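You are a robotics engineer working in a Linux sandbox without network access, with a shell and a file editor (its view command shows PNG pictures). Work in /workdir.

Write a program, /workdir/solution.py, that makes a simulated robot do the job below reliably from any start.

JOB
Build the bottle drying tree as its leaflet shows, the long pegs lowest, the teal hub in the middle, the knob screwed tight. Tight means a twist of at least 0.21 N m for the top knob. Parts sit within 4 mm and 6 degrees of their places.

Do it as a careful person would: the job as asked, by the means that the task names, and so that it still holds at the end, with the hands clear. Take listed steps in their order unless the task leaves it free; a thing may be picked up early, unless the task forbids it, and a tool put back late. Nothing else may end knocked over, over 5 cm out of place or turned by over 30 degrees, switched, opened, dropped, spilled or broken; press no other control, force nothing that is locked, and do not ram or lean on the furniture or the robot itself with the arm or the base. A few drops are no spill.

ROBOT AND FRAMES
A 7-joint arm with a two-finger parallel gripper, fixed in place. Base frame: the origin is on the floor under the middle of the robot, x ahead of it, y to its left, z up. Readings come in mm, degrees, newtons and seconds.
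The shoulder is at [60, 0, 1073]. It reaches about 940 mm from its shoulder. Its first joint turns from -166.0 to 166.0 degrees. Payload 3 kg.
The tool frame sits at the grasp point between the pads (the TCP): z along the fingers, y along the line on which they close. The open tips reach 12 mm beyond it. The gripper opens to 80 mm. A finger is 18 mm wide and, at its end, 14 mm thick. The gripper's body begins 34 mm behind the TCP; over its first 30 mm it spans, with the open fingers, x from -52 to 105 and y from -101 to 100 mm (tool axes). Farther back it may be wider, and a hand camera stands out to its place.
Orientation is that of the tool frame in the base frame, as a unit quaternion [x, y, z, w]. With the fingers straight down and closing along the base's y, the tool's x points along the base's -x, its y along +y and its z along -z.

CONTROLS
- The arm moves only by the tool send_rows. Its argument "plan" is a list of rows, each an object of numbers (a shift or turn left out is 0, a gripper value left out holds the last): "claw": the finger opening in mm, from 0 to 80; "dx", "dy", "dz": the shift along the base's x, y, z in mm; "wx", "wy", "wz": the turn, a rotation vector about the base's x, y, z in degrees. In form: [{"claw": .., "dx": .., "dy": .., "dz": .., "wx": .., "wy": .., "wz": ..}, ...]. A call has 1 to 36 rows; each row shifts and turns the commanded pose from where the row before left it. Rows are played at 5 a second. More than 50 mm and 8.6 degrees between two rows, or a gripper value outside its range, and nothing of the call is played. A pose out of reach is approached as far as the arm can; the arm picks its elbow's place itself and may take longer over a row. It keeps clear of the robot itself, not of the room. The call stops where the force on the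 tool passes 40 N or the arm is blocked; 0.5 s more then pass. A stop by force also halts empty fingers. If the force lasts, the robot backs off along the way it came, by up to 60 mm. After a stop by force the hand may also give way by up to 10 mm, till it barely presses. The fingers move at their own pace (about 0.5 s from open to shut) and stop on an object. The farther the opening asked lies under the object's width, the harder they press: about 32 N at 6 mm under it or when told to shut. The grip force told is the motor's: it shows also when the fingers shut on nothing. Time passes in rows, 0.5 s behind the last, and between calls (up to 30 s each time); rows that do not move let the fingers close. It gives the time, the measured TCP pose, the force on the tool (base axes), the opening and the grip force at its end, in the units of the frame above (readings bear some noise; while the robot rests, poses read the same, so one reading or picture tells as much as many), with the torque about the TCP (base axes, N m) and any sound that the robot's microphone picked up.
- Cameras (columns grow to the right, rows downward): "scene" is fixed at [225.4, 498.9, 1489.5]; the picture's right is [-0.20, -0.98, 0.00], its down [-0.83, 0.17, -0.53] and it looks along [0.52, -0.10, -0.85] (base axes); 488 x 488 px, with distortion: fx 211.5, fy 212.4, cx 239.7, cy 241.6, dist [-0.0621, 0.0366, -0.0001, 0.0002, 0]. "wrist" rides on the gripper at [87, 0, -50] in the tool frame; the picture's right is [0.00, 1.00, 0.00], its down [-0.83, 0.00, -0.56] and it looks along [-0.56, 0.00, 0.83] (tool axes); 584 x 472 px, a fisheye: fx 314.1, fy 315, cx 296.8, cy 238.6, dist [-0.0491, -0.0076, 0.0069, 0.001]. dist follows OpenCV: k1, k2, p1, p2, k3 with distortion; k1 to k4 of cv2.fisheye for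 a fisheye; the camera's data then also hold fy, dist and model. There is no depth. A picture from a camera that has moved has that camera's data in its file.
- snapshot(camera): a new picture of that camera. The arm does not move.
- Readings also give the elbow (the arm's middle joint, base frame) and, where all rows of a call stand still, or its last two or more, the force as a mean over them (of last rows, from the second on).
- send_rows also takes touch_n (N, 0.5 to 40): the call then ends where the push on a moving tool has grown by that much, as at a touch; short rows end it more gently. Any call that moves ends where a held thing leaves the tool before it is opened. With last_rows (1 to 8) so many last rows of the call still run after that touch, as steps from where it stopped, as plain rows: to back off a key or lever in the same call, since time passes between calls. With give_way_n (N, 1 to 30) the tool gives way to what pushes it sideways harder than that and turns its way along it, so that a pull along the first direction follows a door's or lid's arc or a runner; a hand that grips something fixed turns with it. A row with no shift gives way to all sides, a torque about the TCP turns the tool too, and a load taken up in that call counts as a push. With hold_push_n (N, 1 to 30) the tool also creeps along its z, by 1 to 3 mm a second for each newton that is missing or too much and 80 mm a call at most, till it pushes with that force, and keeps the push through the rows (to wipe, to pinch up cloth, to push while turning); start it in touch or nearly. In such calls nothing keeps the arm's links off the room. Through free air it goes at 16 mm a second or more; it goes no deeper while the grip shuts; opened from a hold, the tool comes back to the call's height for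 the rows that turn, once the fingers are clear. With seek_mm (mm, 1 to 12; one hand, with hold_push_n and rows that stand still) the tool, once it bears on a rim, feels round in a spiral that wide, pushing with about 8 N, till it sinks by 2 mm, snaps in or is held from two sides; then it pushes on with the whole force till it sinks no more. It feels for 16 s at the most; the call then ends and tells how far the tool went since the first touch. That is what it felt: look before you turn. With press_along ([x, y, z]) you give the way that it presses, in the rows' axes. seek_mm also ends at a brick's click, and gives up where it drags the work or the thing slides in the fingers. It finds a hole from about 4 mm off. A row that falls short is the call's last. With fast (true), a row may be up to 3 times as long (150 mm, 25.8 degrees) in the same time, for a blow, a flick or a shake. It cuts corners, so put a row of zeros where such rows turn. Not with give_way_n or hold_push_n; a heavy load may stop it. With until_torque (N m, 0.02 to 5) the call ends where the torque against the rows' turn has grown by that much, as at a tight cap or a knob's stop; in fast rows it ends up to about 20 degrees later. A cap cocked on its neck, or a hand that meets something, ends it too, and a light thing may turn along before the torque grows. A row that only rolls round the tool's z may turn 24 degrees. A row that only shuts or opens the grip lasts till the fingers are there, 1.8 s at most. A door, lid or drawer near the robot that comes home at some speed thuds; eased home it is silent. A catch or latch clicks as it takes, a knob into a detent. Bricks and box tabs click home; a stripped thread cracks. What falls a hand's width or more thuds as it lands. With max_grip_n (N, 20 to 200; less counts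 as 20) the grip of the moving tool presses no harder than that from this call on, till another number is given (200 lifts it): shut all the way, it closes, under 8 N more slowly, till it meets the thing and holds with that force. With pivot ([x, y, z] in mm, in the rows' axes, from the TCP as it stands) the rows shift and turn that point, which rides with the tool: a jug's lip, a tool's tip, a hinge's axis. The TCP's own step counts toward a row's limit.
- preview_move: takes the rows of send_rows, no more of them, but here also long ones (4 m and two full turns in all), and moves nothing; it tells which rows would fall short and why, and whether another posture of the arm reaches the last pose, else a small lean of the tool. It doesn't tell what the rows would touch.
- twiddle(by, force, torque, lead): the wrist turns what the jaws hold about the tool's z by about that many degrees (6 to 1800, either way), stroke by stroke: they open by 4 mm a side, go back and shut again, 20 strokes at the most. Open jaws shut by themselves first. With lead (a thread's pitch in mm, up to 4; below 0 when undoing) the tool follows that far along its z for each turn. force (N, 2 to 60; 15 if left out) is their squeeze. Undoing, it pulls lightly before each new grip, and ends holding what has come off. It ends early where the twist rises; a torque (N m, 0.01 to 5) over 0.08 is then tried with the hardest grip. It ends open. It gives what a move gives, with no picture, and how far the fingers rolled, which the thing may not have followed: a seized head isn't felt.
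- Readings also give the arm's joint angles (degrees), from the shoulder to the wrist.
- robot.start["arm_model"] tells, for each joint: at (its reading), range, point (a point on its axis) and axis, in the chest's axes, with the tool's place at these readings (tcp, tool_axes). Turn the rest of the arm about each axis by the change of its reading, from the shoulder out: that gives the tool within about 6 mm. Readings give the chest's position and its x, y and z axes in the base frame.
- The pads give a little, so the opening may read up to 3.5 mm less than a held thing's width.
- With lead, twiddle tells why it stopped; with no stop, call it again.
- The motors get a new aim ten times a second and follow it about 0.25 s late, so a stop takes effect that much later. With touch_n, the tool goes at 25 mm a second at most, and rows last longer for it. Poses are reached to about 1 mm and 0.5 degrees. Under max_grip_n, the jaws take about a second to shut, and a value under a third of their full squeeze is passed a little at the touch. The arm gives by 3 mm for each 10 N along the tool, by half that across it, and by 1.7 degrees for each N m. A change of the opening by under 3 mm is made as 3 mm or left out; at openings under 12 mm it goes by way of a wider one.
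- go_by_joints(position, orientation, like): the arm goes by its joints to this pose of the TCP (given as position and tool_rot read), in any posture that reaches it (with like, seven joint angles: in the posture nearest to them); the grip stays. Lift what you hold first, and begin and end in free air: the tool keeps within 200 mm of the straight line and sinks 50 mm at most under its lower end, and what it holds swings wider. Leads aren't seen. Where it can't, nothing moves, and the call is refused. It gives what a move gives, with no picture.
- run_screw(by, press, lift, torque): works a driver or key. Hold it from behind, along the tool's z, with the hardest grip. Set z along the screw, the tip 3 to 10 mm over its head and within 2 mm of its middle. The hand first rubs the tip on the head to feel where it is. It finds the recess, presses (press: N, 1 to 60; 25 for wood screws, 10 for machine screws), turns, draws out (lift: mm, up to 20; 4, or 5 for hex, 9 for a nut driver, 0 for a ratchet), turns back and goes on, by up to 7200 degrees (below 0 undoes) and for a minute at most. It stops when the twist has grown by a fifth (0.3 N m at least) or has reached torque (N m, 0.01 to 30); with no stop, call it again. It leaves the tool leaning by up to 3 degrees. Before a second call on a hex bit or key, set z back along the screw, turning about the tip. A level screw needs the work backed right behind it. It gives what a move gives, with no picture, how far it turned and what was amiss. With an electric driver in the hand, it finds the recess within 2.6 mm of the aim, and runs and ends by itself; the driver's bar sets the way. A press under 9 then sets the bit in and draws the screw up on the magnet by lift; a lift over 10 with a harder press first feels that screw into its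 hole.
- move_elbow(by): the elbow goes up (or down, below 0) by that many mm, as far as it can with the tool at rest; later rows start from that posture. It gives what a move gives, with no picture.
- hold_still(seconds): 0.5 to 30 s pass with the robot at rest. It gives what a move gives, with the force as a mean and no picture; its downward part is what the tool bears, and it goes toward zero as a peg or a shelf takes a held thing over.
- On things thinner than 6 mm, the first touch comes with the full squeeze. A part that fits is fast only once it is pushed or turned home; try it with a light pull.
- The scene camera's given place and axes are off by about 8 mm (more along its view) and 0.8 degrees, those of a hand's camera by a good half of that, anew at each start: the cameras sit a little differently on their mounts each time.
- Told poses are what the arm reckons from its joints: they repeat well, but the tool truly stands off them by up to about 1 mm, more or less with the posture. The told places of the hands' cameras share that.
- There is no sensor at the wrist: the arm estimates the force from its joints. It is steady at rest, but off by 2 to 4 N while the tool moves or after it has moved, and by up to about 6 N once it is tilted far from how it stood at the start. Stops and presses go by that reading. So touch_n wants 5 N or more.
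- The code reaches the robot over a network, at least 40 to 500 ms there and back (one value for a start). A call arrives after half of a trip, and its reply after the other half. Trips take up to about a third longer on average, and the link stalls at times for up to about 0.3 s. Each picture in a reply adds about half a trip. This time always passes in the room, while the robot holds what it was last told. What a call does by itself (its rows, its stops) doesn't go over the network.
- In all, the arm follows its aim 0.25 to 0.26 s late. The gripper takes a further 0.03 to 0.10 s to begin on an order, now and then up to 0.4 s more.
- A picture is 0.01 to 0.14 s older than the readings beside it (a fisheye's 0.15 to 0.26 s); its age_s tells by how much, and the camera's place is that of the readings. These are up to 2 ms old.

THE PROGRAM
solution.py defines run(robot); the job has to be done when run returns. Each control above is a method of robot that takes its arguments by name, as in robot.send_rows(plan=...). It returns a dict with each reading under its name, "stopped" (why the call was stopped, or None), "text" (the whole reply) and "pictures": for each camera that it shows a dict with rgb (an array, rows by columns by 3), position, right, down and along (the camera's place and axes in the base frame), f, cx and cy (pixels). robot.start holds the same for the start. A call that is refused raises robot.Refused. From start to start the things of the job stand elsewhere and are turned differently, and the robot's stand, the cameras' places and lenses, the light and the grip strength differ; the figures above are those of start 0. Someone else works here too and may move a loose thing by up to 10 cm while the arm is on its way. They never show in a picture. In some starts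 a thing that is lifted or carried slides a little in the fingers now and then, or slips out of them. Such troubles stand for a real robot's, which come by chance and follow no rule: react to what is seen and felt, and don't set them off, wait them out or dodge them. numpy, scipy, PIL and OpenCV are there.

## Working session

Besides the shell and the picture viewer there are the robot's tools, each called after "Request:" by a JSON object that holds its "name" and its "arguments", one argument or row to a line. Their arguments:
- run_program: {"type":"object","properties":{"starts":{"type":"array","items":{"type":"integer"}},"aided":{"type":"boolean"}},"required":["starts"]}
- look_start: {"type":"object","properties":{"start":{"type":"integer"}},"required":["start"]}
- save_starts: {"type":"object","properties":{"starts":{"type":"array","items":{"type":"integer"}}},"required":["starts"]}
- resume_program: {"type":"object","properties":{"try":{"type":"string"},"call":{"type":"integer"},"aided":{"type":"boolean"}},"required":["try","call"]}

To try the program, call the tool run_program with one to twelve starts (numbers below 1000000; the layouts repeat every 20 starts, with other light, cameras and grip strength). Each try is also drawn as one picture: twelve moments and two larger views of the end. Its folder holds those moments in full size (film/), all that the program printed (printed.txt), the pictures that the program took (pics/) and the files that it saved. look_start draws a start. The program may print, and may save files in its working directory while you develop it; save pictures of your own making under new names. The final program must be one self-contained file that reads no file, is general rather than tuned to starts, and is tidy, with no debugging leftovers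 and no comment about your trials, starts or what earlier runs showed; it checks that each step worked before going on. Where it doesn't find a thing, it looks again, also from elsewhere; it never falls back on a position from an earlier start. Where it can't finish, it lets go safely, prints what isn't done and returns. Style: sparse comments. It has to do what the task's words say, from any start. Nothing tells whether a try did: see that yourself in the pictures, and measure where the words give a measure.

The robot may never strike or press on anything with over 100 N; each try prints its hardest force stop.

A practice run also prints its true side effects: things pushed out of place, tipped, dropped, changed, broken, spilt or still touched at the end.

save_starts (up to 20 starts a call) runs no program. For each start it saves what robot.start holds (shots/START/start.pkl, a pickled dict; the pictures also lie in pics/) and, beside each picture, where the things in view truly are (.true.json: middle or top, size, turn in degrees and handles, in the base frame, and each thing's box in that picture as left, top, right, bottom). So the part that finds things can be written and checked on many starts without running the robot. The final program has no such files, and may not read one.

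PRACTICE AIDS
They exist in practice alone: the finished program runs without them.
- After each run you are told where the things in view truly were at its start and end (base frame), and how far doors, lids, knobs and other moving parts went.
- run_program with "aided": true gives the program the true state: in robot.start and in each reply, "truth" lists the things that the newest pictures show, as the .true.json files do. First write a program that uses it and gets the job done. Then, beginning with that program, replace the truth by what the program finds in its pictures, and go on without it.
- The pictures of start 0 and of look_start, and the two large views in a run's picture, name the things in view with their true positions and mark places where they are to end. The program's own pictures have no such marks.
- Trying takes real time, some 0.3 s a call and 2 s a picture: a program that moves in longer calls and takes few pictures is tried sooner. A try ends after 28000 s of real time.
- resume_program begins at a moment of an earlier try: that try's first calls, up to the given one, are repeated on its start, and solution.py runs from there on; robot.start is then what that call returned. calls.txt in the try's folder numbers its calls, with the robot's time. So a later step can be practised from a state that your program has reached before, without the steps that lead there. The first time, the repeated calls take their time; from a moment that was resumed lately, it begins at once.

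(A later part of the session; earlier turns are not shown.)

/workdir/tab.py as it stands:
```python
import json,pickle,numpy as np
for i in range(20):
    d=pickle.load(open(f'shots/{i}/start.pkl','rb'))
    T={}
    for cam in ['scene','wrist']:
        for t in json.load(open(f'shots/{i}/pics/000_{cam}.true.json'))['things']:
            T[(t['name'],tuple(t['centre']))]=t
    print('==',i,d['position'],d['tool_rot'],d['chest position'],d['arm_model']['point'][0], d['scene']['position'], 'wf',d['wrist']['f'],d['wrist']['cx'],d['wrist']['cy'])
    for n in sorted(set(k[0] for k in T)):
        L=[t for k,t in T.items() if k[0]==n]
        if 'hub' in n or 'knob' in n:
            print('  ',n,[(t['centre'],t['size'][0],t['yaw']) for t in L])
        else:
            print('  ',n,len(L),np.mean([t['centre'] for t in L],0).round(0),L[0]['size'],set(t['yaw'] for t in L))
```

```bash
cd /workdir; sed -i "s/d\['scene'\]/d['pictures']['scene']/; s/d\['wrist'\]/d['pictures']['wrist']/g" tab.py; python3 tab.py
```

```text
== 0 [412.2, 251.5, 1106.5] [0.0, 1.0, 0.0, -0.001] [0.1, -0.0, 1073.0] [60.0, 0.0, 0.0] [ 225.4  498.9 1489.5] wf 314.1 296.8 238.6
   long peg 4 [325. 675. 824.] [13.0, 13.0, 125.0] {-45.0}
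   peg hub [([452.0, 644.0, 788.0], 94.0, -45.0), ([413.0, 423.0, 788.0], 73.0, -26.0), ([350.0, 527.0, 788.0], 94.0, -45.0)]
   short peg 8 [718. 276. 807.] [13.0, 13.0, 90.0] {-45.0}
   top knob [([686.0, 413.0, 773.0], 32.0, -54.0)]
== 1 [408.6, 56.7, 1029.5] [0.0, 1.0, 0.0, 0.0] [-0.0, 0.1, 1072.9] [60.0, 0.0, 0.0] [ 220.1  497.8 1488.2] wf 314.1 296.8 238.6
   long peg 4 [184. 746. 824.] [13.0, 13.0, 125.0] {-45.0}
   peg hub [([311.0, 714.0, 788.0], 94.0, -45.0), ([446.0, 349.0, 788.0], 73.0, -60.0), ([209.0, 598.0, 788.0], 94.0, -45.0)]
   short peg 8 [576. 346. 807.] [13.0, 13.0, 90.0] {-45.0}
   top knob [([544.0, 515.0, 773.0], 32.0, 165.0)]
== 2 [160.9, 404.6, 1047.4] [0.0, 1.0, 0.001, 0.0] [0.1, 0.0, 1073.2] [60.0, 0.0, 0.0] [ 397.6  646.  1489. ] wf 314.1 296.8 238.6
   long peg 4 [184. 675. 824.] [13.0, 13.0, 125.0] {-45.0}
   peg hub [([311.0, 644.0, 788.0], 94.0, -45.0), ([322.0, 359.0, 788.0], 73.0, -140.0), ([208.0, 527.0, 788.0], 94.0, -45.0)]
   short peg 8 [576. 276. 807.] [13.0, 13.0, 90.0] {-45.0}
   top knob [([528.0, 441.0, 773.0], 32.0, 37.0)]
== 3 [429.3, 345.3, 1057.9] [0.002, 1.0, 0.001, -0.002] [-0.3, -0.0, 1073.1] [60.0, 0.0, 0.0] [  57.1  499.5 1330.7] wf 314.1 296.8 238.6
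   long peg 4 [219. 569. 824.] [13.0, 13.0, 125.0] {-45.0}
   peg hub [([346.0, 537.0, 788.0], 94.0, -45.0), ([306.0, 333.0, 788.0], 73.0, -138.0), ([244.0, 421.0, 788.0], 94.0, -45.0)]
   short peg 8 [612. 170. 807.] [13.0, 13.0, 90.0] {-45.0}
   top knob [([576.0, 293.0, 773.0], 32.0, -45.0)]
== 4 [434.4, 228.2, 1104.3] [-0.001, 1.0, 0.0, 0.0] [0.0, 0.0, 1072.9] [60.0, 0.0, 0.0] [  55.3  499.3 1489.3] wf 314.1 296.8 238.6
   long peg 4 [254. 605. 824.] [13.0, 13.0, 125.0] {-45.0}
   peg hub [([382.0, 573.0, 788.0], 94.0, -45.0), ([577.0, 84.0, 788.0], 73.0, -133.0), ([279.0, 456.0, 788.0], 94.0, -45.0)]
   short peg 8 [647. 205. 807.] [13.0, 13.0, 90.0] {-45.0}
   top knob [([648.0, 362.0, 773.0], 32.0, 63.0)]
== 5 [201.6, 403.3, 1013.6] [-0.001, 1.0, -0.001, 0.0] [0.0, -0.3, 1072.8] [60.0, 0.0, 0.0] [ 397.3  645.3 1329.4] wf 314.1 296.8 238.6
   long peg 4 [113. 675. 824.] [13.0, 13.0, 125.0] {-45.0}
   peg hub [([240.0, 644.0, 788.0], 94.0, -45.0), ([278.0, 345.0, 788.0], 73.0, -130.0), ([138.0, 527.0, 788.0], 94.0, -45.0)]
   short peg 8 [505. 276. 807.] [13.0, 13.0, 90.0] {-45.0}
   top knob [([470.0, 400.0, 773.0], 32.0, -45.0)]
== 6 [460.3, 303.0, 1102.9] [-0.001, 1.0, 0.0, 0.001] [0.0, -0.2, 1072.9] [60.0, 0.0, 0.0] [ 222.1  498.  1488.4] wf 314.1 296.8 238.6
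   long peg 4 [219. 781. 824.] [13.0, 13.0, 125.0] {-45.0}
   peg hub [([346.0, 750.0, 788.0], 94.0, -45.0), ([483.0, 291.0, 788.0], 73.0, -133.0), ([244.0, 633.0, 788.0], 94.0, -45.0)]
   short peg 8 [612. 382. 807.] [13.0, 13.0, 90.0] {-45.0}
   top knob [([606.0, 547.0, 773.0], 32.0, 48.0)]
== 7 [296.0, 446.4, 1117.0] [0.0, 1.0, 0.0, 0.0] [0.2, -0.0, 1073.0] [60.0, 0.0, 0.0] [ 399.   647.  1488.4] wf 314.1 296.8 238.6
   long peg 4 [113. 605. 824.] [13.0, 13.0, 125.0] {-45.0}
   peg hub [([261.0, 585.0, 788.0], 94.0, 58.0), ([287.0, 231.0, 788.0], 73.0, 54.0), ([138.0, 456.0, 788.0], 94.0, -45.0)]
   short peg 8 [506. 205. 807.] [13.0, 13.0, 90.0] {-45.0}
   top knob [([470.0, 329.0, 773.0], 32.0, -45.0)]
== 8 [205.1, 438.7, 1036.9] [-0.001, 1.0, 0.0, 0.0] [-0.0, 0.1, 1073.0] [60.0, 0.0, 0.0] [ 223.9  500.8 1328.7] wf 314.1 296.8 238.6
   long peg 4 [290. 640. 824.] [13.0, 13.0, 125.0] {-45.0}
   peg hub [([444.0, 624.0, 788.0], 94.0, -59.0), ([618.0, 341.0, 788.0], 73.0, -86.0), ([314.0, 492.0, 788.0], 94.0, -45.0)]
   short peg 8 [682. 241. 807.] [13.0, 13.0, 90.0] {-45.0}
   top knob [([676.0, 398.0, 773.0], 32.0, 126.0)]
== 9 [177.3, 350.4, 1012.3] [0.0, 1.0, 0.0, 0.0] [0.0, -0.1, 1073.1] [60.0, 0.0, 0.0] [  55.2  648.6 1329.4] wf 314.1 296.8 238.6
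   long peg 4 [184. 605. 824.] [13.0, 13.0, 125.0] {-45.0}
   peg hub [([311.0, 573.0, 788.0], 94.0, -45.0), ([459.0, 235.0, 788.0], 73.0, -115.0), ([209.0, 456.0, 788.0], 94.0, -45.0)]
   short peg 8 [576. 205. 807.] [13.0, 13.0, 90.0] {-45.0}
   top knob [([541.0, 329.0, 773.0], 32.0, -45.0)]
== 10 [449.4, -55.4, 1068.7] [0.0, 1.0, 0.001, 0.0] [0.1, -0.2, 1073.0] [60.0, 0.0, 0.0] [  55.7  497.  1490.2] wf 314.1 296.8 238.6
   long peg 4 [325. 605. 824.] [13.0, 13.0, 125.0] {-45.0}
   peg hub [([452.0, 573.0, 788.0], 94.0, -45.0), ([463.0, 271.0, 788.0], 73.0, -12.0), ([350.0, 456.0, 788.0], 94.0, -45.0)]
   short peg 8 [718. 205. 807.] [13.0, 13.0, 90.0] {-45.0}
   top knob [([713.0, 345.0, 773.0], 32.0, 10.0)]
== 11 [391.6, 123.1, 1042.2] [0.0, 1.0, 0.0, 0.0] [0.2, 0.2, 1072.9] [60.0, 0.0, 0.0] [  56.1  498.8 1490. ] wf 314.1 296.8 238.6
   long peg 4 [361. 640. 824.] [13.0, 13.0, 125.0] {-45.0}
   peg hub [([488.0, 608.0, 788.0], 94.0, -45.0), ([684.0, 302.0, 788.0], 73.0, -51.0), ([354.0, 445.0, 788.0], 94.0, 99.0)]
   short peg 8 [753. 240. 807.] [13.0, 13.0, 90.0] {-45.0}
   top knob [([741.0, 400.0, 773.0], 32.0, 27.0)]
== 12 [137.3, 482.9, 1011.2] [0.0, 1.0, 0.001, 0.0] [-0.0, -0.2, 1073.0] [60.0, 0.0, 0.0] [ 221.8  501.9 1488.3] wf 314.1 296.8 238.6
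   long peg 4 [254. 675. 824.] [13.0, 13.0, 125.0] {-45.0}
   peg hub [([382.0, 644.0, 788.0], 94.0, -45.0), ([444.0, 275.0, 788.0], 73.0, -33.0), ([253.0, 474.0, 788.0], 94.0, -154.0)]
   short peg 8 [647. 276. 807.] [13.0, 13.0, 90.0] {-45.0}
   top knob [([632.0, 437.0, 773.0], 32.0, -42.0)]
== 13 [410.9, 370.7, 1041.4] [0.0, 1.0, 0.0, 0.001] [0.0, 0.0, 1073.1] [60.0, 0.0, 0.0] [ 398.8  645.7 1329. ] wf 314.1 296.8 238.6
   long peg 4 [184. 675. 824.] [13.0, 13.0, 125.0] {-45.0}
   peg hub [([311.0, 643.0, 788.0], 94.0, -45.0), ([451.0, 209.0, 788.0], 73.0, -150.0), ([209.0, 527.0, 788.0], 94.0, -45.0)]
   short peg 8 [576. 276. 807.] [13.0, 13.0, 90.0] {-45.0}
   top knob [([532.0, 435.0, 773.0], 32.0, -119.0)]
== 14 [172.3, 420.3, 1043.8] [-0.001, 1.0, 0.0, 0.0] [-0.0, 0.1, 1073.0] [60.0, 0.0, 0.0] [ 398.6  644.8 1329.4] wf 314.1 296.8 238.6
   long peg 4 [184. 605. 824.] [13.0, 13.0, 125.0] {-45.0}
   peg hub [([311.0, 573.0, 788.0], 94.0, -45.0), ([352.0, 246.0, 788.0], 73.0, 5.0), ([208.0, 456.0, 788.0], 94.0, -45.0)]
   short peg 8 [576. 205. 807.] [13.0, 13.0, 90.0] {-45.0}
   top knob [([587.0, 382.0, 773.0], 32.0, 6.0)]
== 15 [408.3, 51.8, 1076.6] [0.0, 1.0, 0.0, 0.0] [0.1, 0.0, 1072.9] [60.0, 0.0, 0.0] [ 222.8  497.  1488.8] wf 314.1 296.8 238.6
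   long peg 4 [254. 746. 824.] [13.0, 13.0, 125.0] {-45.0}
   peg hub [([382.0, 714.0, 788.0], 94.0, -45.0), ([479.0, 320.0, 788.0], 73.0, -91.0), ([251.0, 538.0, 788.0], 94.0, 81.0)]
   short peg 8 [647. 347. 807.] [13.0, 13.0, 90.0] {-45.0}
   top knob [([652.0, 499.0, 773.0], 32.0, -71.0)]
== 16 [401.7, 273.0, 1079.0] [-0.001, 1.0, 0.0, 0.0] [0.1, -0.1, 1073.0] [60.0, 0.0, 0.0] [  55.   645.7 1490.3] wf 314.1 296.8 238.6
   long peg 4 [254. 675. 824.] [13.0, 13.0, 125.0] {-45.0}
   peg hub [([382.0, 644.0, 788.0], 94.0, -45.0), ([482.0, 260.0, 788.0], 73.0, -108.0), ([279.0, 527.0, 788.0], 94.0, -45.0)]
   short peg 8 [647. 276. 807.] [13.0, 13.0, 90.0] {-45.0}
   top knob [([625.0, 400.0, 773.0], 32.0, 87.0)]
== 17 [382.7, 97.4, 1100.3] [-0.001, 1.0, 0.001, 0.0] [0.0, 0.0, 1073.0] [60.0, 0.0, 0.0] [  56.4  646.  1331.2] wf 314.1 296.8 238.6
   long peg 4 [290. 640. 824.] [13.0, 13.0, 125.0] {-45.0}
   peg hub [([417.0, 608.0, 788.0], 94.0, -45.0), ([466.0, 321.0, 788.0], 73.0, 150.0), ([300.0, 458.0, 788.0], 94.0, 169.0)]
   short peg 8 [682. 241. 807.] [13.0, 13.0, 90.0] {-45.0}
   top knob [([680.0, 432.0, 773.0], 32.0, 67.0)]
== 18 [478.6, 80.3, 1089.6] [0.0, 1.0, 0.0, 0.001] [0.0, 0.1, 1073.0] [60.0, 0.0, 0.0] [  57.   498.9 1330.7] wf 314.1 296.8 238.6
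   long peg 4 [219. 711. 824.] [13.0, 13.0, 125.0] {-45.0}
   peg hub [([346.0, 679.0, 788.0], 94.0, -45.0), ([665.0, 207.0, 788.0], 73.0, -116.0), ([222.0, 511.0, 788.0], 94.0, 142.0)]
   short peg 8 [612. 311. 807.] [13.0, 13.0, 90.0] {-45.0}
   top knob [([618.0, 491.0, 773.0], 32.0, -31.0)]
== 19 [467.8, 128.2, 1022.1] [0.0, 1.0, 0.0, 0.0] [-0.0, 0.1, 1073.0] [60.0, 0.0, 0.0] [ 398.7  644.8 1489.3] wf 314.1 296.8 238.6
   long peg 4 [148. 569. 824.] [13.0, 13.0, 125.0] {-45.0}
   peg hub [([276.0, 537.0, 788.0], 94.0, -45.0), ([357.0, 153.0, 788.0], 73.0, -33.0), ([173.0, 421.0, 788.0], 94.0, -45.0)]
   short peg 8 [541. 170. 807.] [13.0, 13.0, 90.0] {-45.0}
   top knob [([504.0, 309.0, 773.0], 32.0, -35.0)]
```

```bash
cd /workdir; cat > geo.py <<'E'
import numpy as np, cv2, json, pickle
def cam_axes(c): return np.array([c['right'],c['down'],c['along']],float).T
def rays(c,px):
    px=np.asarray(px,float).reshape(-1,1,2)
    K=np.array([[c['f'],0,c['cx']],[0,c['fy'],c['cy']],[0,0,1]])
    D=np.array(c['dist'],float)
    n=(cv2.fisheye.undistortPoints(px,K,D) if c['model']=='fisheye' else cv2.undistortPoints(px,K,D)).reshape(-1,2)
    d=np.c_[n,np.ones(len(n))]@cam_axes(c).T
    return d/np.linalg.norm(d,axis=1)[:,None]
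def at_z(c,px,z):
    d=rays(c,px);p=np.array(c['position'],float)
    return p+d*((z-p[2])/d[:,2])[:,None]
def tri(obs):
    A=np.zeros((3,3));b=np.zeros(3)
    for c,px in obs:
        d=rays(c,px)[0];M=np.eye(3)-np.outer(d,d);A+=M;b+=M@np.array(c['position'])
    return np.linalg.solve(A,b)
def load(p):
    c=json.load(open(p+'.json'));c['rgb']=cv2.imread(p+'.png')[:,:,::-1];return c
E
python3 -c "
from geo import *
s=load('shots/0/pics/000_scene');w=load('shots/0/pics/000_wrist')
print(tri([(s,(219,268)),(w,(453,221))]),tri([(s,(214,245)),(w,(500,292))]))
print(at_z(s,[(150,305),(219,222)],762))
print(tri([(s,(198,236)),(w,(461,293))]))
"
```

```text
[568.18435765 510.07214747 755.53124913] [569.61083665 511.76625451 924.72009824]
[[477.84154945 764.76384837 762.        ]
 [783.37151779 477.75858679 762.        ]]
[720.23384893 573.40333754 770.21289995]
```

```bash
cd /workdir; cat > mv.py <<'E'
import numpy as np, cv2, time
from scipy.spatial.transform import Rotation as Rot
S2=2**.5
def uv(u,v,z): return np.array([(u+v)/S2,(v-u)/S2,z])
def down(yaw,pitch=0):
    # camera looks towards heading yaw; pitch tips the fingers towards that heading
    return Rot.from_euler('z',yaw,degrees=True)*Rot.from_euler('y',180-pitch,degrees=True)
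class Arm:
    def __init__(s,robot):
        s.r=robot;s.last=robot.start
        s.p=np.array(s.last['position'],float);s.R=Rot.from_quat(s.last['tool_rot'])
    def sync(s):
        s.p=np.array(s.last['position'],float);s.R=Rot.from_quat(s.last['tool_rot'])
    def go(s,p,R=None,step=45,claw=None,**kw):
        s.sync()
        R=s.R if R is None else R
        d=np.array(p,float)-s.p;w=np.degrees((R*s.R.inv()).as_rotvec())
        n=int(max(1,np.ceil(np.linalg.norm(d)/step),np.ceil(np.linalg.norm(w)/8)))
        row=dict(zip(['dx','dy','dz','wx','wy','wz'],map(float,np.r_[d,w]/n)))
        if claw is not None: row['claw']=claw
        while n>0:
            k=min(n,36);n-=k
            s.last=s.r.send_rows(plan=[row]*k,**kw)
            if s.last['stopped']: print('STOP',s.last['stopped']);break
        print('go',np.round(p,1),'->',s.last['position'],s.last['joint angles'],s.last['ft_force'],s.last['time_s'])
        return s.last
E
cat mv.py > solution.py; cat >> solution.py <<'E'
def run(robot):
    a=Arm(robot)
    r=a.go(uv(0,650,1130),down(45))
    print(r['text']); print(r.keys(), r['pictures'].keys())
    r=robot.snapshot(camera='wrist'); print(r['text']); print(r.keys())
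    for u in (0,):
        a.go(uv(u,800,1130),down(45));robot.snapshot(camera='wrist')
    a.go(uv(-100,820,1080),down(45,10));robot.snapshot(camera='wrist')
    a.go(uv(100,820,1080),down(45,10));robot.snapshot(camera='wrist')
    robot.snapshot(camera='scene')
E
```

```text
(no output)
```

Request:
{"name": "run_program", "arguments": {
  "starts": [3],
  "aided": true
}}

```text
start 3: the program ran to its end; ended at 8 s after 9 calls; force stops 0; side effects: none; picture: runs/003_start3/film.png
truly, at the start (base frame, mm): long peg middle [187.0, 569.0, 824.0], turned -45.0 degrees; long peg middle [219.0, 537.0, 824.0], turned -45.0 degrees; long peg middle [219.0, 601.0, 824.0], turned -45.0 degrees; long peg middle [251.0, 569.0, 824.0], turned -45.0 degrees; peg hub middle [346.0, 537.0, 788.0], turned -45.0 degrees; short peg middle [548.0, 138.0, 807.0], turned -45.0 degrees; short peg middle [580.0, 106.0, 807.0], turned -45.0 degrees; short peg middle [580.0, 170.0, 807.0], turned -45.0 degrees; short peg middle [612.0, 138.0, 807.0], turned -45.0 degrees; peg hub middle [306.0, 333.0, 788.0], turned -138.0 degrees; short peg middle [612.0, 202.0, 807.0], turned -45.0 degrees; short peg middle [643.0, 170.0, 807.0], turned -45.0 degrees; short peg middle [643.0, 233.0, 807.0], turned -45.0 degrees; short peg middle [675.0, 202.0, 807.0], turned -45.0 degrees; peg hub middle [244.0, 421.0, 788.0], turned -45.0 degrees; top knob middle [576.0, 293.0, 773.0], turned -45.0 degrees
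truly, at the end (base frame, mm): long peg middle [187.0, 569.0, 824.0], turned -45.0 degrees; long peg middle [219.0, 537.0, 824.0], turned -45.0 degrees; long peg middle [219.0, 601.0, 824.0], turned -45.0 degrees; long peg middle [251.0, 569.0, 824.0], turned -45.0 degrees; peg hub middle [346.0, 537.0, 788.0], turned -45.0 degrees; short peg middle [548.0, 138.0, 807.0], turned -45.0 degrees; short peg middle [580.0, 106.0, 807.0], turned -45.0 degrees; short peg middle [580.0, 170.0, 807.0], turned -45.0 degrees; short peg middle [612.0, 138.0, 807.0], turned -45.0 degrees; peg hub middle [306.0, 333.0, 788.0], turned -138.0 degrees; short peg middle [612.0, 202.0, 807.0], turned -45.0 degrees; short peg middle [643.0, 170.0, 807.0], turned -45.0 degrees; short peg middle [643.0, 233.0, 807.0], turned -45.0 degrees; short peg middle [675.0, 202.0, 807.0], turned -45.0 degrees; peg hub middle [244.0, 421.0, 788.0], turned -45.0 degrees; top knob middle [576.0, 293.0, 773.0], turned -45.0 degrees
go [ 459.6  459.6 1130. ] -> [459.7, 460.2, 1129.8] [45.0, 9.2, 4.3, 98.0, -0.7, 73.2, 4.4] [-1.9, -1.2, -0.9] 1.8
time_s: 1.8
position: [459.7, 460.2, 1129.8]
tool_rot: [-0.384, 0.923, -0.001, -0.003]
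ft_force: [-1.9, -1.2, -0.9]
moment: [0.07, -0.35, -0.14]
finger_gap: 80.1
grasp_force: 0.1
joint angles: [45.0, 9.2, 4.3, 98.0, -0.7, 73.2, 4.4]
elbow: [149.0, 96.9, 1372.1]
joints allow a turn about the tool's z of: [110.0, -210.0]
chest position: [-0.3, -0.0, 1073.1]
chest axes: [[1.0, 0.0, 0.0], [0.0, 1.0, 0.0], [0.0, 0.0, 1.0]]
dict_keys(['stopped', 'text', 'time_s', 'position', 'tool_rot', 'ft_force', 'moment', 'finger_gap', 'grasp_force', 'joint angles', 'elbow', "joints allow a turn about the tool's z of", 'chest position', 'chest axes', 'truth', 'pictures']) dict_keys([])
taken
dict_keys(['stopped', 'text', 'taken', 'truth', 'pictures'])
go [ 565.7  565.7 1130. ] -> [565.7, 565.5, 1130.4] [46.9, 51.5, 3.8, 31.2, -3.1, 96.9, 3.9] [-1.2, 0.2, 0.8] 4.0
go [ 509.1  650.5 1080. ] -> [509.3, 650.8, 1079.4] [53.3, 43.6, 4.4, 55.1, -5.3, 71.9, 12.8] [-0.7, 0.2, -0.4] 5.7
go [ 650.5  509.1 1080. ] -> [650.7, 508.9, 1079.6] [38.1, 39.3, 3.9, 62.6, -1.4, 68.1, -4.0] [-3.1, 0.5, 1.1] 7.8
```

```bash
cd /workdir; ls -R runs/003_start3; cat runs/003_start3/calls.txt; cd runs/003_start3/pics; python3 -c "
import cv2,glob,numpy as np
f=sorted(glob.glob('*wrist.png'))[-4:]
print(f)
ims=[cv2.resize(cv2.imread(x)[::-1,::-1],None,fx=1.6,fy=1.6,interpolation=cv2.INTER_CUBIC) for x in f]
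cv2.imwrite('/workdir/pics/a.png',np.vstack([np.hstack(ims[:2]),np.hstack(ims[2:])]))"
```

```text
runs/003_start3:
calls.txt
film
film.png
pics
printed.txt
solution.py

runs/003_start3/film:
00_0s.png
01_0s.png
02_6s.png
03_6s.png
04_6s.png
05_6s.png
06_8s.png
07_8s.png
08_8s.png
09_8s.png
10_8s.png
11_8s.png

runs/003_start3/pics:
000_scene.json
000_scene.png
000_wrist.json
000_wrist.png
002_wrist.json
002_wrist.png
004_wrist.json
004_wrist.png
007_wrist.json
007_wrist.png
009_wrist.json
009_wrist.png
010_scene.json
010_scene.png
1 1.8 s send_rows
2 1.9 s snapshot
3 4.0 s send_rows
4 4.2 s snapshot
5 5.7 s send_rows
6 5.8 s snapshot
7 7.8 s send_rows
8 7.9 s snapshot
9 8.1 s snapshot
['002_wrist.png', '004_wrist.png', '007_wrist.png', '009_wrist.png']
```

View /workdir/pics/a.png

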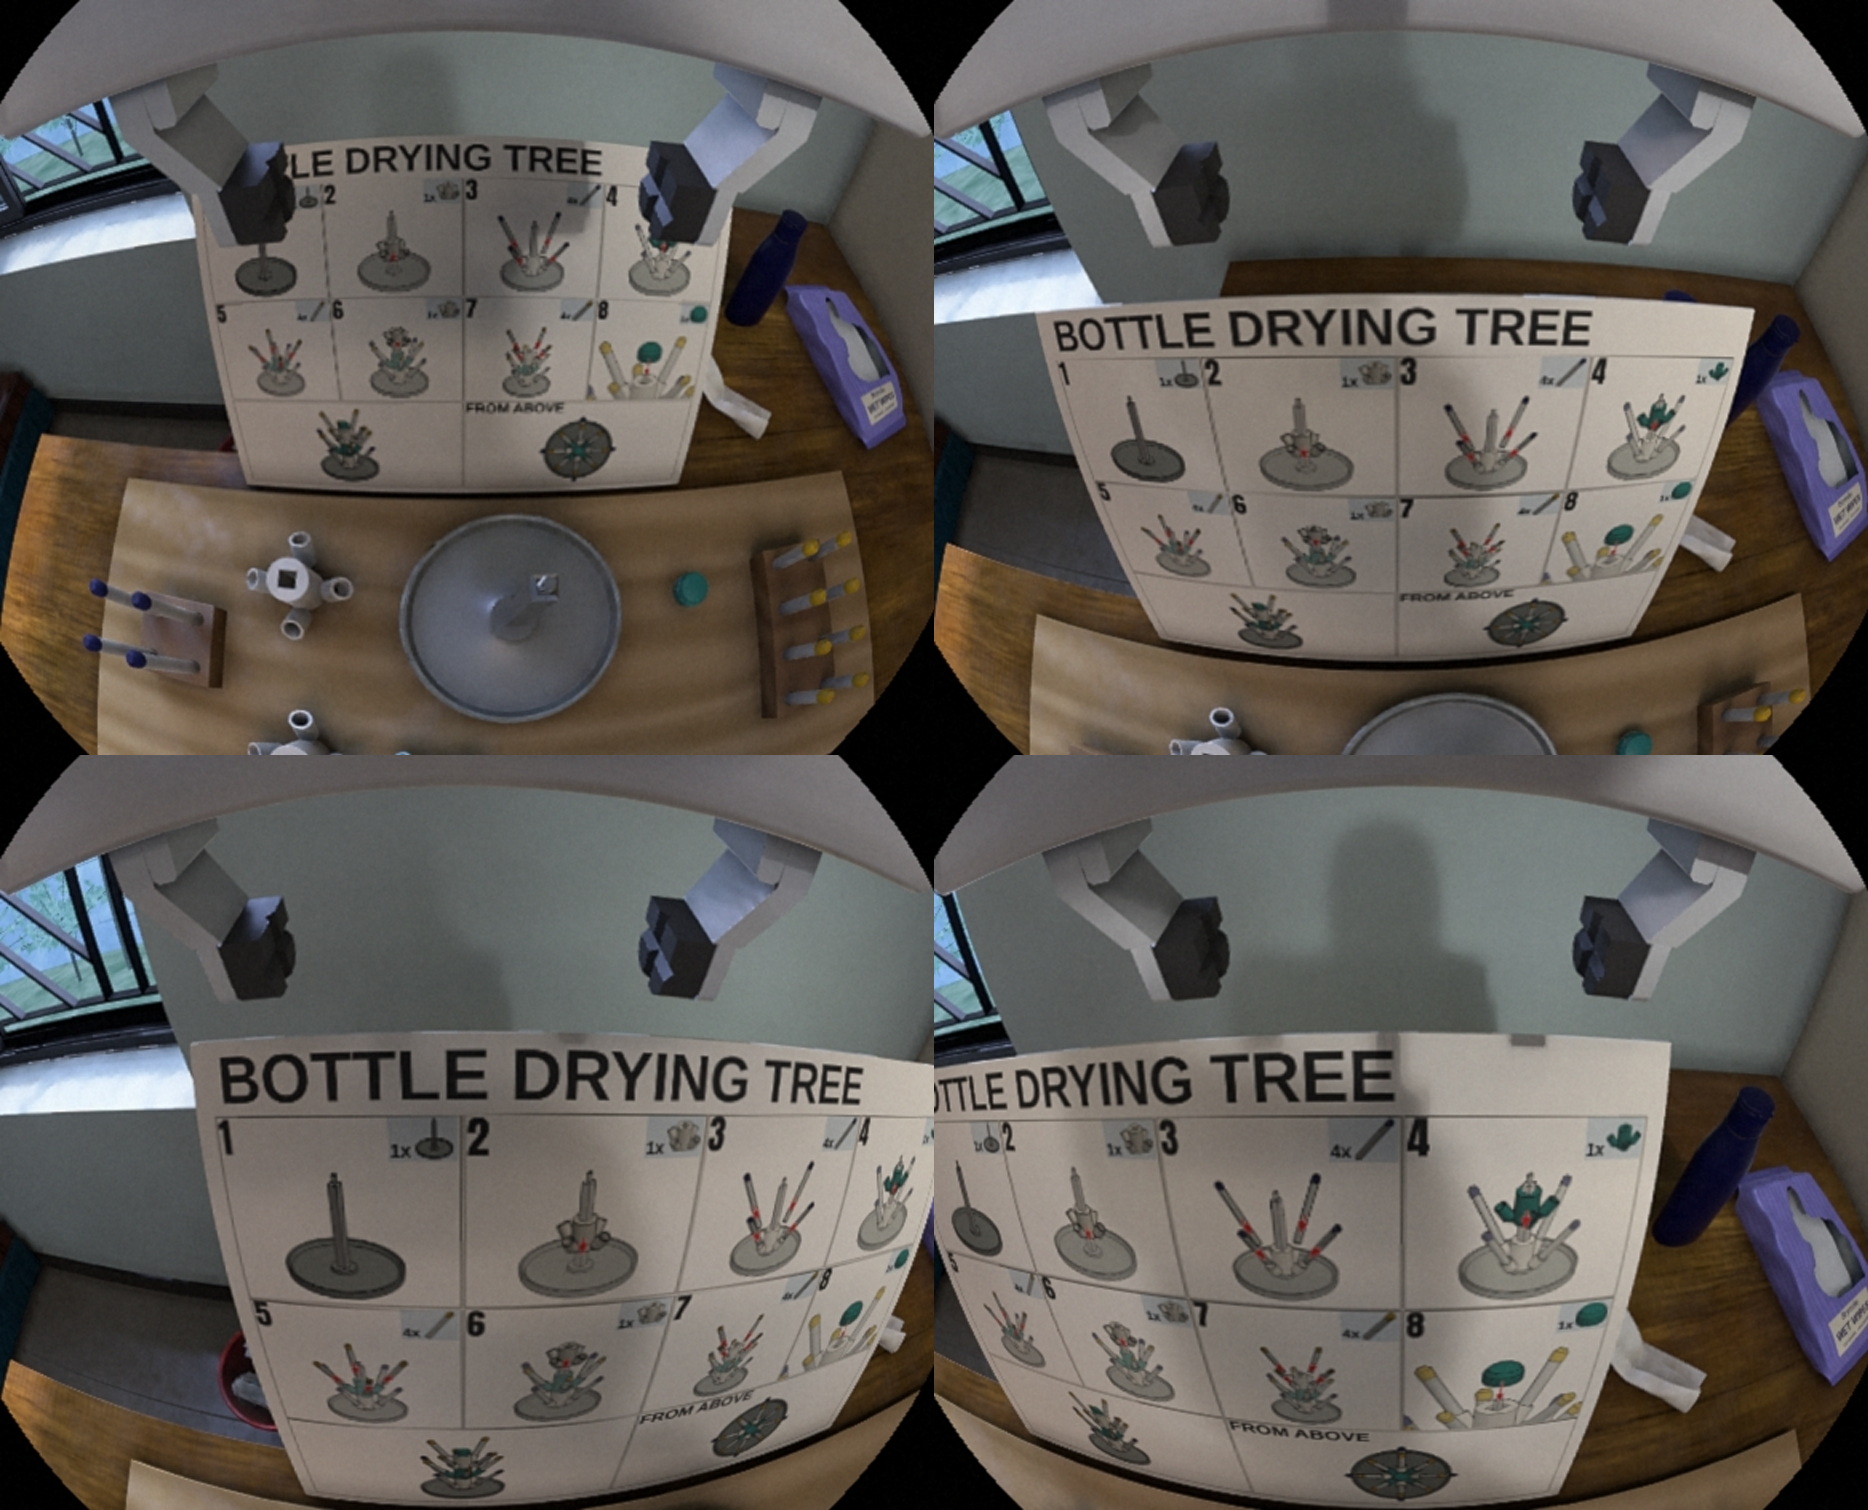

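View /workdir/runs/003_start3/film.png

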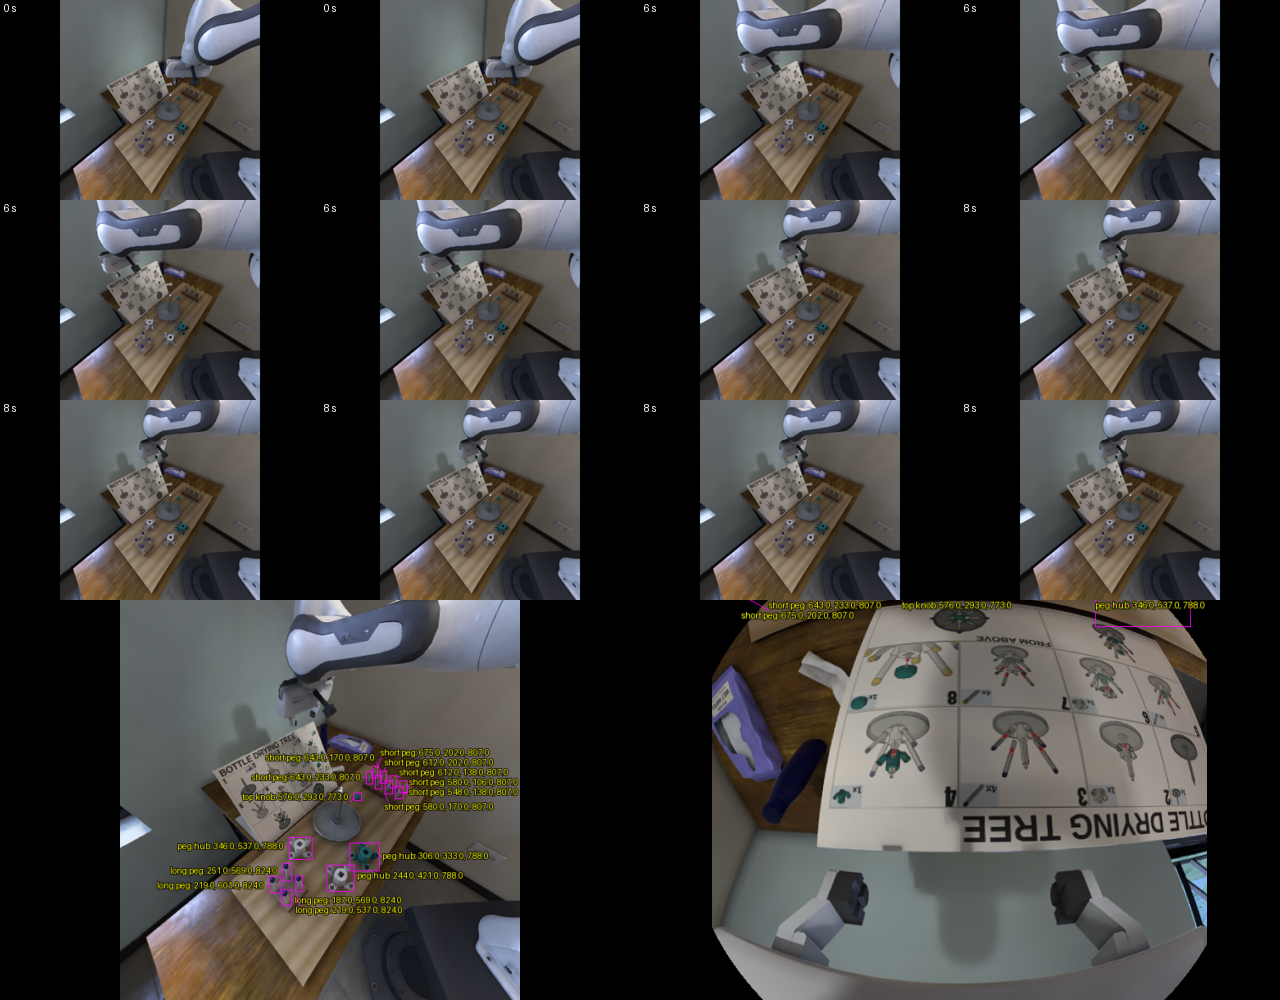

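```bash
cd /workdir; cat >> mv.py <<'E'
CAM=np.array([87,0,-50.]);CAX=np.array([-.56,0,.83])
def look(a,target,dist,yaw,pitch=0,snap=True):
    R=down(yaw,pitch)
    c=np.array(target,float)-R.apply(CAX)*dist
    a.go(c-R.apply(CAM),R)
    if snap: return a.r.snapshot(camera='wrist')
E
cat mv.py > solution.py; cat >> solution.py <<'E'
def run(robot):
    a=Arm(robot)
    a.go(uv(-100,480,1080),down(45))
    h=(244,421,790)
    for yaw,pitch,d in [(45,-34,150),(45,0,170),(0,0,170),(90,0,170),(135,0,170),(135,20,200)]:
        look(a,h,d,yaw,pitch)
    a.go(uv(-50,450,1000),down(45))
    h=(306,333,790)
    for yaw,pitch,d in [(45,-34,150),(45,0,170),(0,0,170),(-45,0,170),(-45,20,200)]:
        look(a,h,d,yaw,pitch)
    a.go(uv(-50,450,1050),down(45))
    h=uv(41,614,920)
    for yaw,pitch,d in [(45,-34,150),(45,0,130),(0,0,130),(90,0,130),(90,20,150),(0,20,150)]:
        look(a,h,d,yaw,pitch)
    a.go(uv(150,550,1050),down(45))
    h=(576,293,773)
    for yaw,pitch,d in [(45,-34,200),(45,0,150)]:
        look(a,h,d,yaw,pitch)
    a.go(uv(150,550,1050),down(45))
    h=(612,170,830)
    for yaw,pitch,d in [(45,-34,200),(45,0,200),(-45,10,220)]:
        look(a,h,d,yaw,pitch)
    a.go(uv(150,500,1080),down(45))
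    a.go(uv(-200,500,1080),down(45))
    h=(219,569,850)
    for yaw,pitch,d in [(45,-34,200),(45,0,200),(45,20,220)]:
        look(a,h,d,yaw,pitch)
    a.go(uv(-200,550,1080),down(45))
    h=(346,537,790)
    for yaw,pitch,d in [(45,-34,190),(45,0,190)]:
        look(a,h,d,yaw,pitch)
E
cat > sheet.py <<'E'
import cv2,glob,sys,numpy as np
run=sys.argv[1];a,b=int(sys.argv[2]),int(sys.argv[3]);cols=int(sys.argv[4]) if len(sys.argv)>4 else 3
crop=[int(x) for x in sys.argv[5].split(',')] if len(sys.argv)>5 else None
sc=float(sys.argv[6]) if len(sys.argv)>6 else 1
d=glob.glob(f'runs/{run}*')[0]
f=sorted(glob.glob(d+'/pics/*wrist.png'),key=lambda s:int(s.split('/')[-1].split('_')[0]))[a:b]
ims=[]
for x in f:
    im=cv2.imread(x)
    if crop: im=im[crop[1]:crop[3],crop[0]:crop[2]]
    im=cv2.resize(im,None,fx=sc,fy=sc,interpolation=cv2.INTER_CUBIC)
    cv2.putText(im,x.split('/')[-1].split('_')[0],(3,16),0,.55,(0,255,255),2);ims.append(im)
while len(ims)%cols: ims.append(ims[0]*0)
cv2.imwrite('pics/a.png',np.vstack([np.hstack(ims[i:i+cols]) for i in range(0,len(ims),cols)]))
E
```

```text
(no output)
```

Request:
{"name": "run_program", "arguments": {
  "starts": [3]
}}

```text
start 3: the program ran to its end; ended at 78 s after 62 calls; force stops 0; side effects: none; picture: runs/004_start3/film.png
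truly, at the start (base frame, mm): long peg middle [187.0, 569.0, 824.0], turned -45.0 degrees; long peg middle [219.0, 537.0, 824.0], turned -45.0 degrees; long peg middle [219.0, 601.0, 824.0], turned -45.0 degrees; long peg middle [251.0, 569.0, 824.0], turned -45.0 degrees; peg hub middle [346.0, 537.0, 788.0], turned -45.0 degrees; short peg middle [548.0, 138.0, 807.0], turned -45.0 degrees; short peg middle [580.0, 106.0, 807.0], turned -45.0 degrees; short peg middle [580.0, 170.0, 807.0], turned -45.0 degrees; short peg middle [612.0, 138.0, 807.0], turned -45.0 degrees; peg hub middle [306.0, 333.0, 788.0], turned -138.0 degrees; short peg middle [612.0, 202.0, 807.0], turned -45.0 degrees; short peg middle [643.0, 170.0, 807.0], turned -45.0 degrees; short peg middle [643.0, 233.0, 807.0], turned -45.0 degrees; short peg middle [675.0, 202.0, 807.0], turned -45.0 degrees; peg hub middle [244.0, 421.0, 788.0], turned -45.0 degrees; top knob middle [576.0, 293.0, 773.0], turned -45.0 degrees
truly, at the end (base frame, mm): long peg middle [187.0, 569.0, 824.0], turned -45.0 degrees; long peg middle [220.0, 537.0, 824.0], turned -45.0 degrees; long peg middle [219.0, 601.0, 824.0], turned -45.0 degrees; long peg middle [251.0, 569.0, 824.0], turned -45.0 degrees; peg hub middle [346.0, 537.0, 788.0], turned -45.0 degrees; peg hub middle [306.0, 333.0, 788.0], turned -138.0 degrees; short peg middle [643.0, 170.0, 807.0], turned -45.0 degrees; short peg middle [675.0, 202.0, 807.0], turned -45.0 degrees; peg hub middle [244.0, 421.0, 788.0], turned -45.0 degrees; top knob middle [576.0, 293.0, 773.0], turned -45.0 degrees; drip dish middle [456.0, 400.0, 857.0], turned -45.0 degrees; drying tree parts board middle [421.0, 364.0, 770.0], turned -45.0 degrees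; drying tree leaflet middle [580.0, 580.0, 883.0], turned -45.0 degrees
[22.8, -25.3, 33.3, 143.7, 15.8, 58.9, 0.2] [-0.4, -0.4, -0.1] 31.6
go [494.4 436.4 980.1] -> [495.1, 436.5, 979.6] [26.5, 44.7, 28.6, 68.4, -14.9, 105.5, 9.4] [-1.5, -0.7, 0.1] 33.7
go [473.2 415.2 977.9] -> [472.4, 415.6, 978.3] [13.2, 14.6, 33.5, 116.8, -10.6, 51.4, 7.7] [-1.0, 1.7, 0.3] 35.5
go [477.4 405.2 977.9] -> [477.4, 404.8, 978.0] [17.6, 13.2, 27.6, 117.6, -8.1, 51.0, 49.7] [-1.2, 2.6, 1.1] 37.5
go [463.2 419.4 977.9] -> [462.9, 419.3, 977.9] [6.9, 15.4, 41.0, 117.5, -12.6, 51.6, -35.6] [-0.1, -0.8, 1.7] 40.9
go [463.2 382.5 991. ] -> [463.0, 383.0, 990.5] [-6.6, 3.5, 48.2, 132.7, 22.3, 33.2, -65.9] [-1.5, -0.1, 0.7] 42.4
go [440.5 405.2 991. ] -> [440.8, 404.0, 991.4] [4.7, 3.2, 44.3, 132.1, -30.6, 35.6, 72.3] [-1.7, 1.1, 0.6] 45.7
go [ 495.   282.8 1050. ] -> [494.3, 282.9, 1050.2] [-0.8, -4.3, 33.3, 126.0, 2.8, 57.8, -14.2] [-0.6, 1.7, -2.2] 48.0
go [607.2 324.2 883.1] -> [607.8, 324.6, 883.1] [17.8, 53.7, 24.2, 65.9, -22.9, 98.5, -2.3] [-0.6, 1.6, 2.1] 49.6
go [578.1 295.1 847.5] -> [578.2, 295.0, 847.5] [-1.2, 31.4, 31.3, 116.3, -25.7, 39.0, 1.5] [-1.7, 0.9, 1.8] 51.6
go [ 495.   282.8 1050. ] -> [494.9, 283.1, 1049.9] [-10.2, -5.0, 42.6, 126.1, 3.9, 57.5, -15.1] [0.0, 1.1, -0.5] 53.4
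go [643.2 201.2 940.1] -> [643.1, 200.5, 940.1] [2.7, 44.8, 29.5, 74.8, -28.0, 99.7, -9.8] [-1.5, 1.2, 0.0] 55.1
go [594.3 152.3 946. ] -> [594.6, 153.2, 946.4] [-22.3, 13.5, 39.0, 124.6, -12.3, 45.2, -20.7] [0.4, 1.4, -1.3] 57.0
go [570.5 211.5 954.3] -> [570.0, 211.9, 954.5] [-3.4, 9.3, 28.0, 127.4, -20.1, 42.6, 84.3] [-1.3, 0.2, -0.5] 60.2
go [ 459.6  247.5 1080. ] -> [459.7, 247.5, 1080.5] [0.6, -15.7, 29.3, 132.2, 9.0, 61.9, -20.6] [-0.8, 0.0, 0.2] 63.5
go [ 212.1  495.  1080. ] -> [213.2, 494.9, 1079.4] [11.3, -10.4, 59.0, 123.2, 9.8, 62.8, 20.3] [-1.5, -0.4, 0.9] 66.5
go [250.2 600.2 960.1] -> [250.5, 600.6, 959.7] [38.1, 52.3, 47.6, 70.4, -16.5, 99.3, 38.5] [-1.4, 0.4, 0.9] 68.2
go [201.3 551.3 966. ] -> [200.6, 551.2, 966.8] [19.7, 19.7, 58.5, 120.5, -21.9, 50.8, 45.7] [-2.5, -1.1, 0.9] 70.9
go [162.9 512.9 962.2] -> [163.0, 512.4, 961.9] [17.7, -0.3, 61.2, 141.7, -27.6, 23.9, 58.1] [-0.4, -0.2, 1.4] 72.3
go [ 247.5  530.3 1080. ] -> [247.6, 531.1, 1079.9] [16.4, 4.2, 55.3, 114.0, -3.8, 63.9, 27.8] [-1.3, -0.5, 0.0] 74.1
go [377.2 568.2 890.1] -> [377.1, 568.0, 889.9] [37.8, 60.0, 36.8, 59.6, -18.9, 100.6, 25.2] [-1.6, -1.2, 0.1] 76.0
go [332.3 523.3 897.7] -> [332.4, 523.2, 898.1] [19.7, 28.3, 44.6, 117.3, -28.0, 45.4, 36.0] [-2.3, -1.0, -0.4] 78.0
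```

```bash
cd /workdir; python3 sheet.py 004 1 13 4 150,80,450,380 1.6; cp pics/a.png pics/b.png; python3 sheet.py 004 13 28 4 130,60,470,400 1.4; head -20 runs/004_start3/printed.txt
```

```text
go [ 268.7  410.1 1080. ] -> [267.3, 410.2, 1079.9] [53.7, -15.7, 8.8, 134.3, 3.0, 61.1, 15.6] [-0.9, -0.9, -0.7] 1.8
go [275.2 452.2 850.1] -> [276.5, 452.6, 850.6] [54.2, 29.6, 7.6, 110.1, 5.5, 73.5, 13.7] [-3.1, 0.6, -0.6] 3.6
go [238.2 415.2 881.1] -> [237.9, 414.4, 881.2] [58.0, 3.8, 8.6, 146.9, -0.9, 29.3, 22.6] [-1.3, 1.5, -1.2] 5.5
go [235.8 421.  881.1] -> [235.6, 421.7, 880.2] [60.1, 4.8, 7.2, 145.7, -1.1, 29.7, 68.5] [-2.1, -1.7, -0.6] 7.6
go [244.  412.8 881.1] -> [243.6, 413.0, 881.9] [52.5, 3.9, 13.2, 146.8, -1.1, 29.3, -24.1] [-2.3, 0.3, 0.8] 10.8
go [249.8 415.2 881.1] -> [249.4, 415.3, 881.3] [49.1, 4.7, 16.0, 146.0, -2.3, 29.3, -67.6] [-1.3, 1.5, 0.0] 13.0
go [288.7 376.3 890.5] -> [289.2, 376.2, 890.8] [40.3, 1.1, 15.3, 148.8, 38.6, 32.3, -112.7] [-1.5, 0.1, -0.5] 14.5
go [ 282.8  353.6 1000. ] -> [283.4, 353.3, 999.6] [31.9, -18.4, 25.8, 147.9, 10.7, 49.5, 4.6] [-1.2, -0.4, -0.8] 17.7
go [337.2 364.2 850.1] -> [337.7, 364.2, 850.5] [29.4, 26.0, 22.8, 118.9, -5.8, 71.4, 11.3] [-1.5, 0.5, 1.4] 19.4
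go [300.2 327.2 881.1] -> [299.6, 327.3, 881.1] [27.3, -2.8, 27.1, 155.6, 2.6, 26.4, 6.9] [-0.8, 0.4, -0.3] 21.2
go [297.8 333.  881.1] -> [298.1, 332.9, 880.6] [25.8, -2.1, 28.9, 154.6, 3.0, 27.3, 52.2] [-1.1, -1.7, -0.7] 23.2
go [300.2 338.8 881.1] -> [300.3, 339.0, 881.4] [24.7, -1.2, 30.2, 153.6, 1.5, 27.4, 98.3] [-1.9, -1.7, -0.7] 25.3
go [261.3 377.7 890.5] -> [260.9, 377.7, 890.8] [-26.3, -25.6, 97.2, 145.8, 11.1, 40.3, 105.4] [-1.6, -1.1, -0.1] 28.2
go [ 282.8  353.6 1050. ] -> [282.7, 353.1, 1050.3] [22.8, -25.3, 33.3, 143.7, 15.8, 58.9, 0.2] [-0.4, -0.4, -0.1] 31.6
go [494.4 436.4 980.1] -> [495.1, 436.5, 979.6] [26.5, 44.7, 28.6, 68.4, -14.9, 105.5, 9.4] [-1.5, -0.7, 0.1] 33.7
go [473.2 415.2 977.9] -> [472.4, 415.6, 978.3] [13.2, 14.6, 33.5, 116.8, -10.6, 51.4, 7.7] [-1.0, 1.7, 0.3] 35.5
go [477.4 405.2 977.9] -> [477.4, 404.8, 978.0] [17.6, 13.2, 27.6, 117.6, -8.1, 51.0, 49.7] [-1.2, 2.6, 1.1] 37.5
go [463.2 419.4 977.9] -> [462.9, 419.3, 977.9] [6.9, 15.4, 41.0, 117.5, -12.6, 51.6, -35.6] [-0.1, -0.8, 1.7] 40.9
go [463.2 382.5 991. ] -> [463.0, 383.0, 990.5] [-6.6, 3.5, 48.2, 132.7, 22.3, 33.2, -65.9] [-1.5, -0.1, 0.7] 42.4
go [440.5 405.2 991. ] -> [440.8, 404.0, 991.4] [4.7, 3.2, 44.3, 132.1, -30.6, 35.6, 72.3] [-1.7, 1.1, 0.6] 45.7
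```

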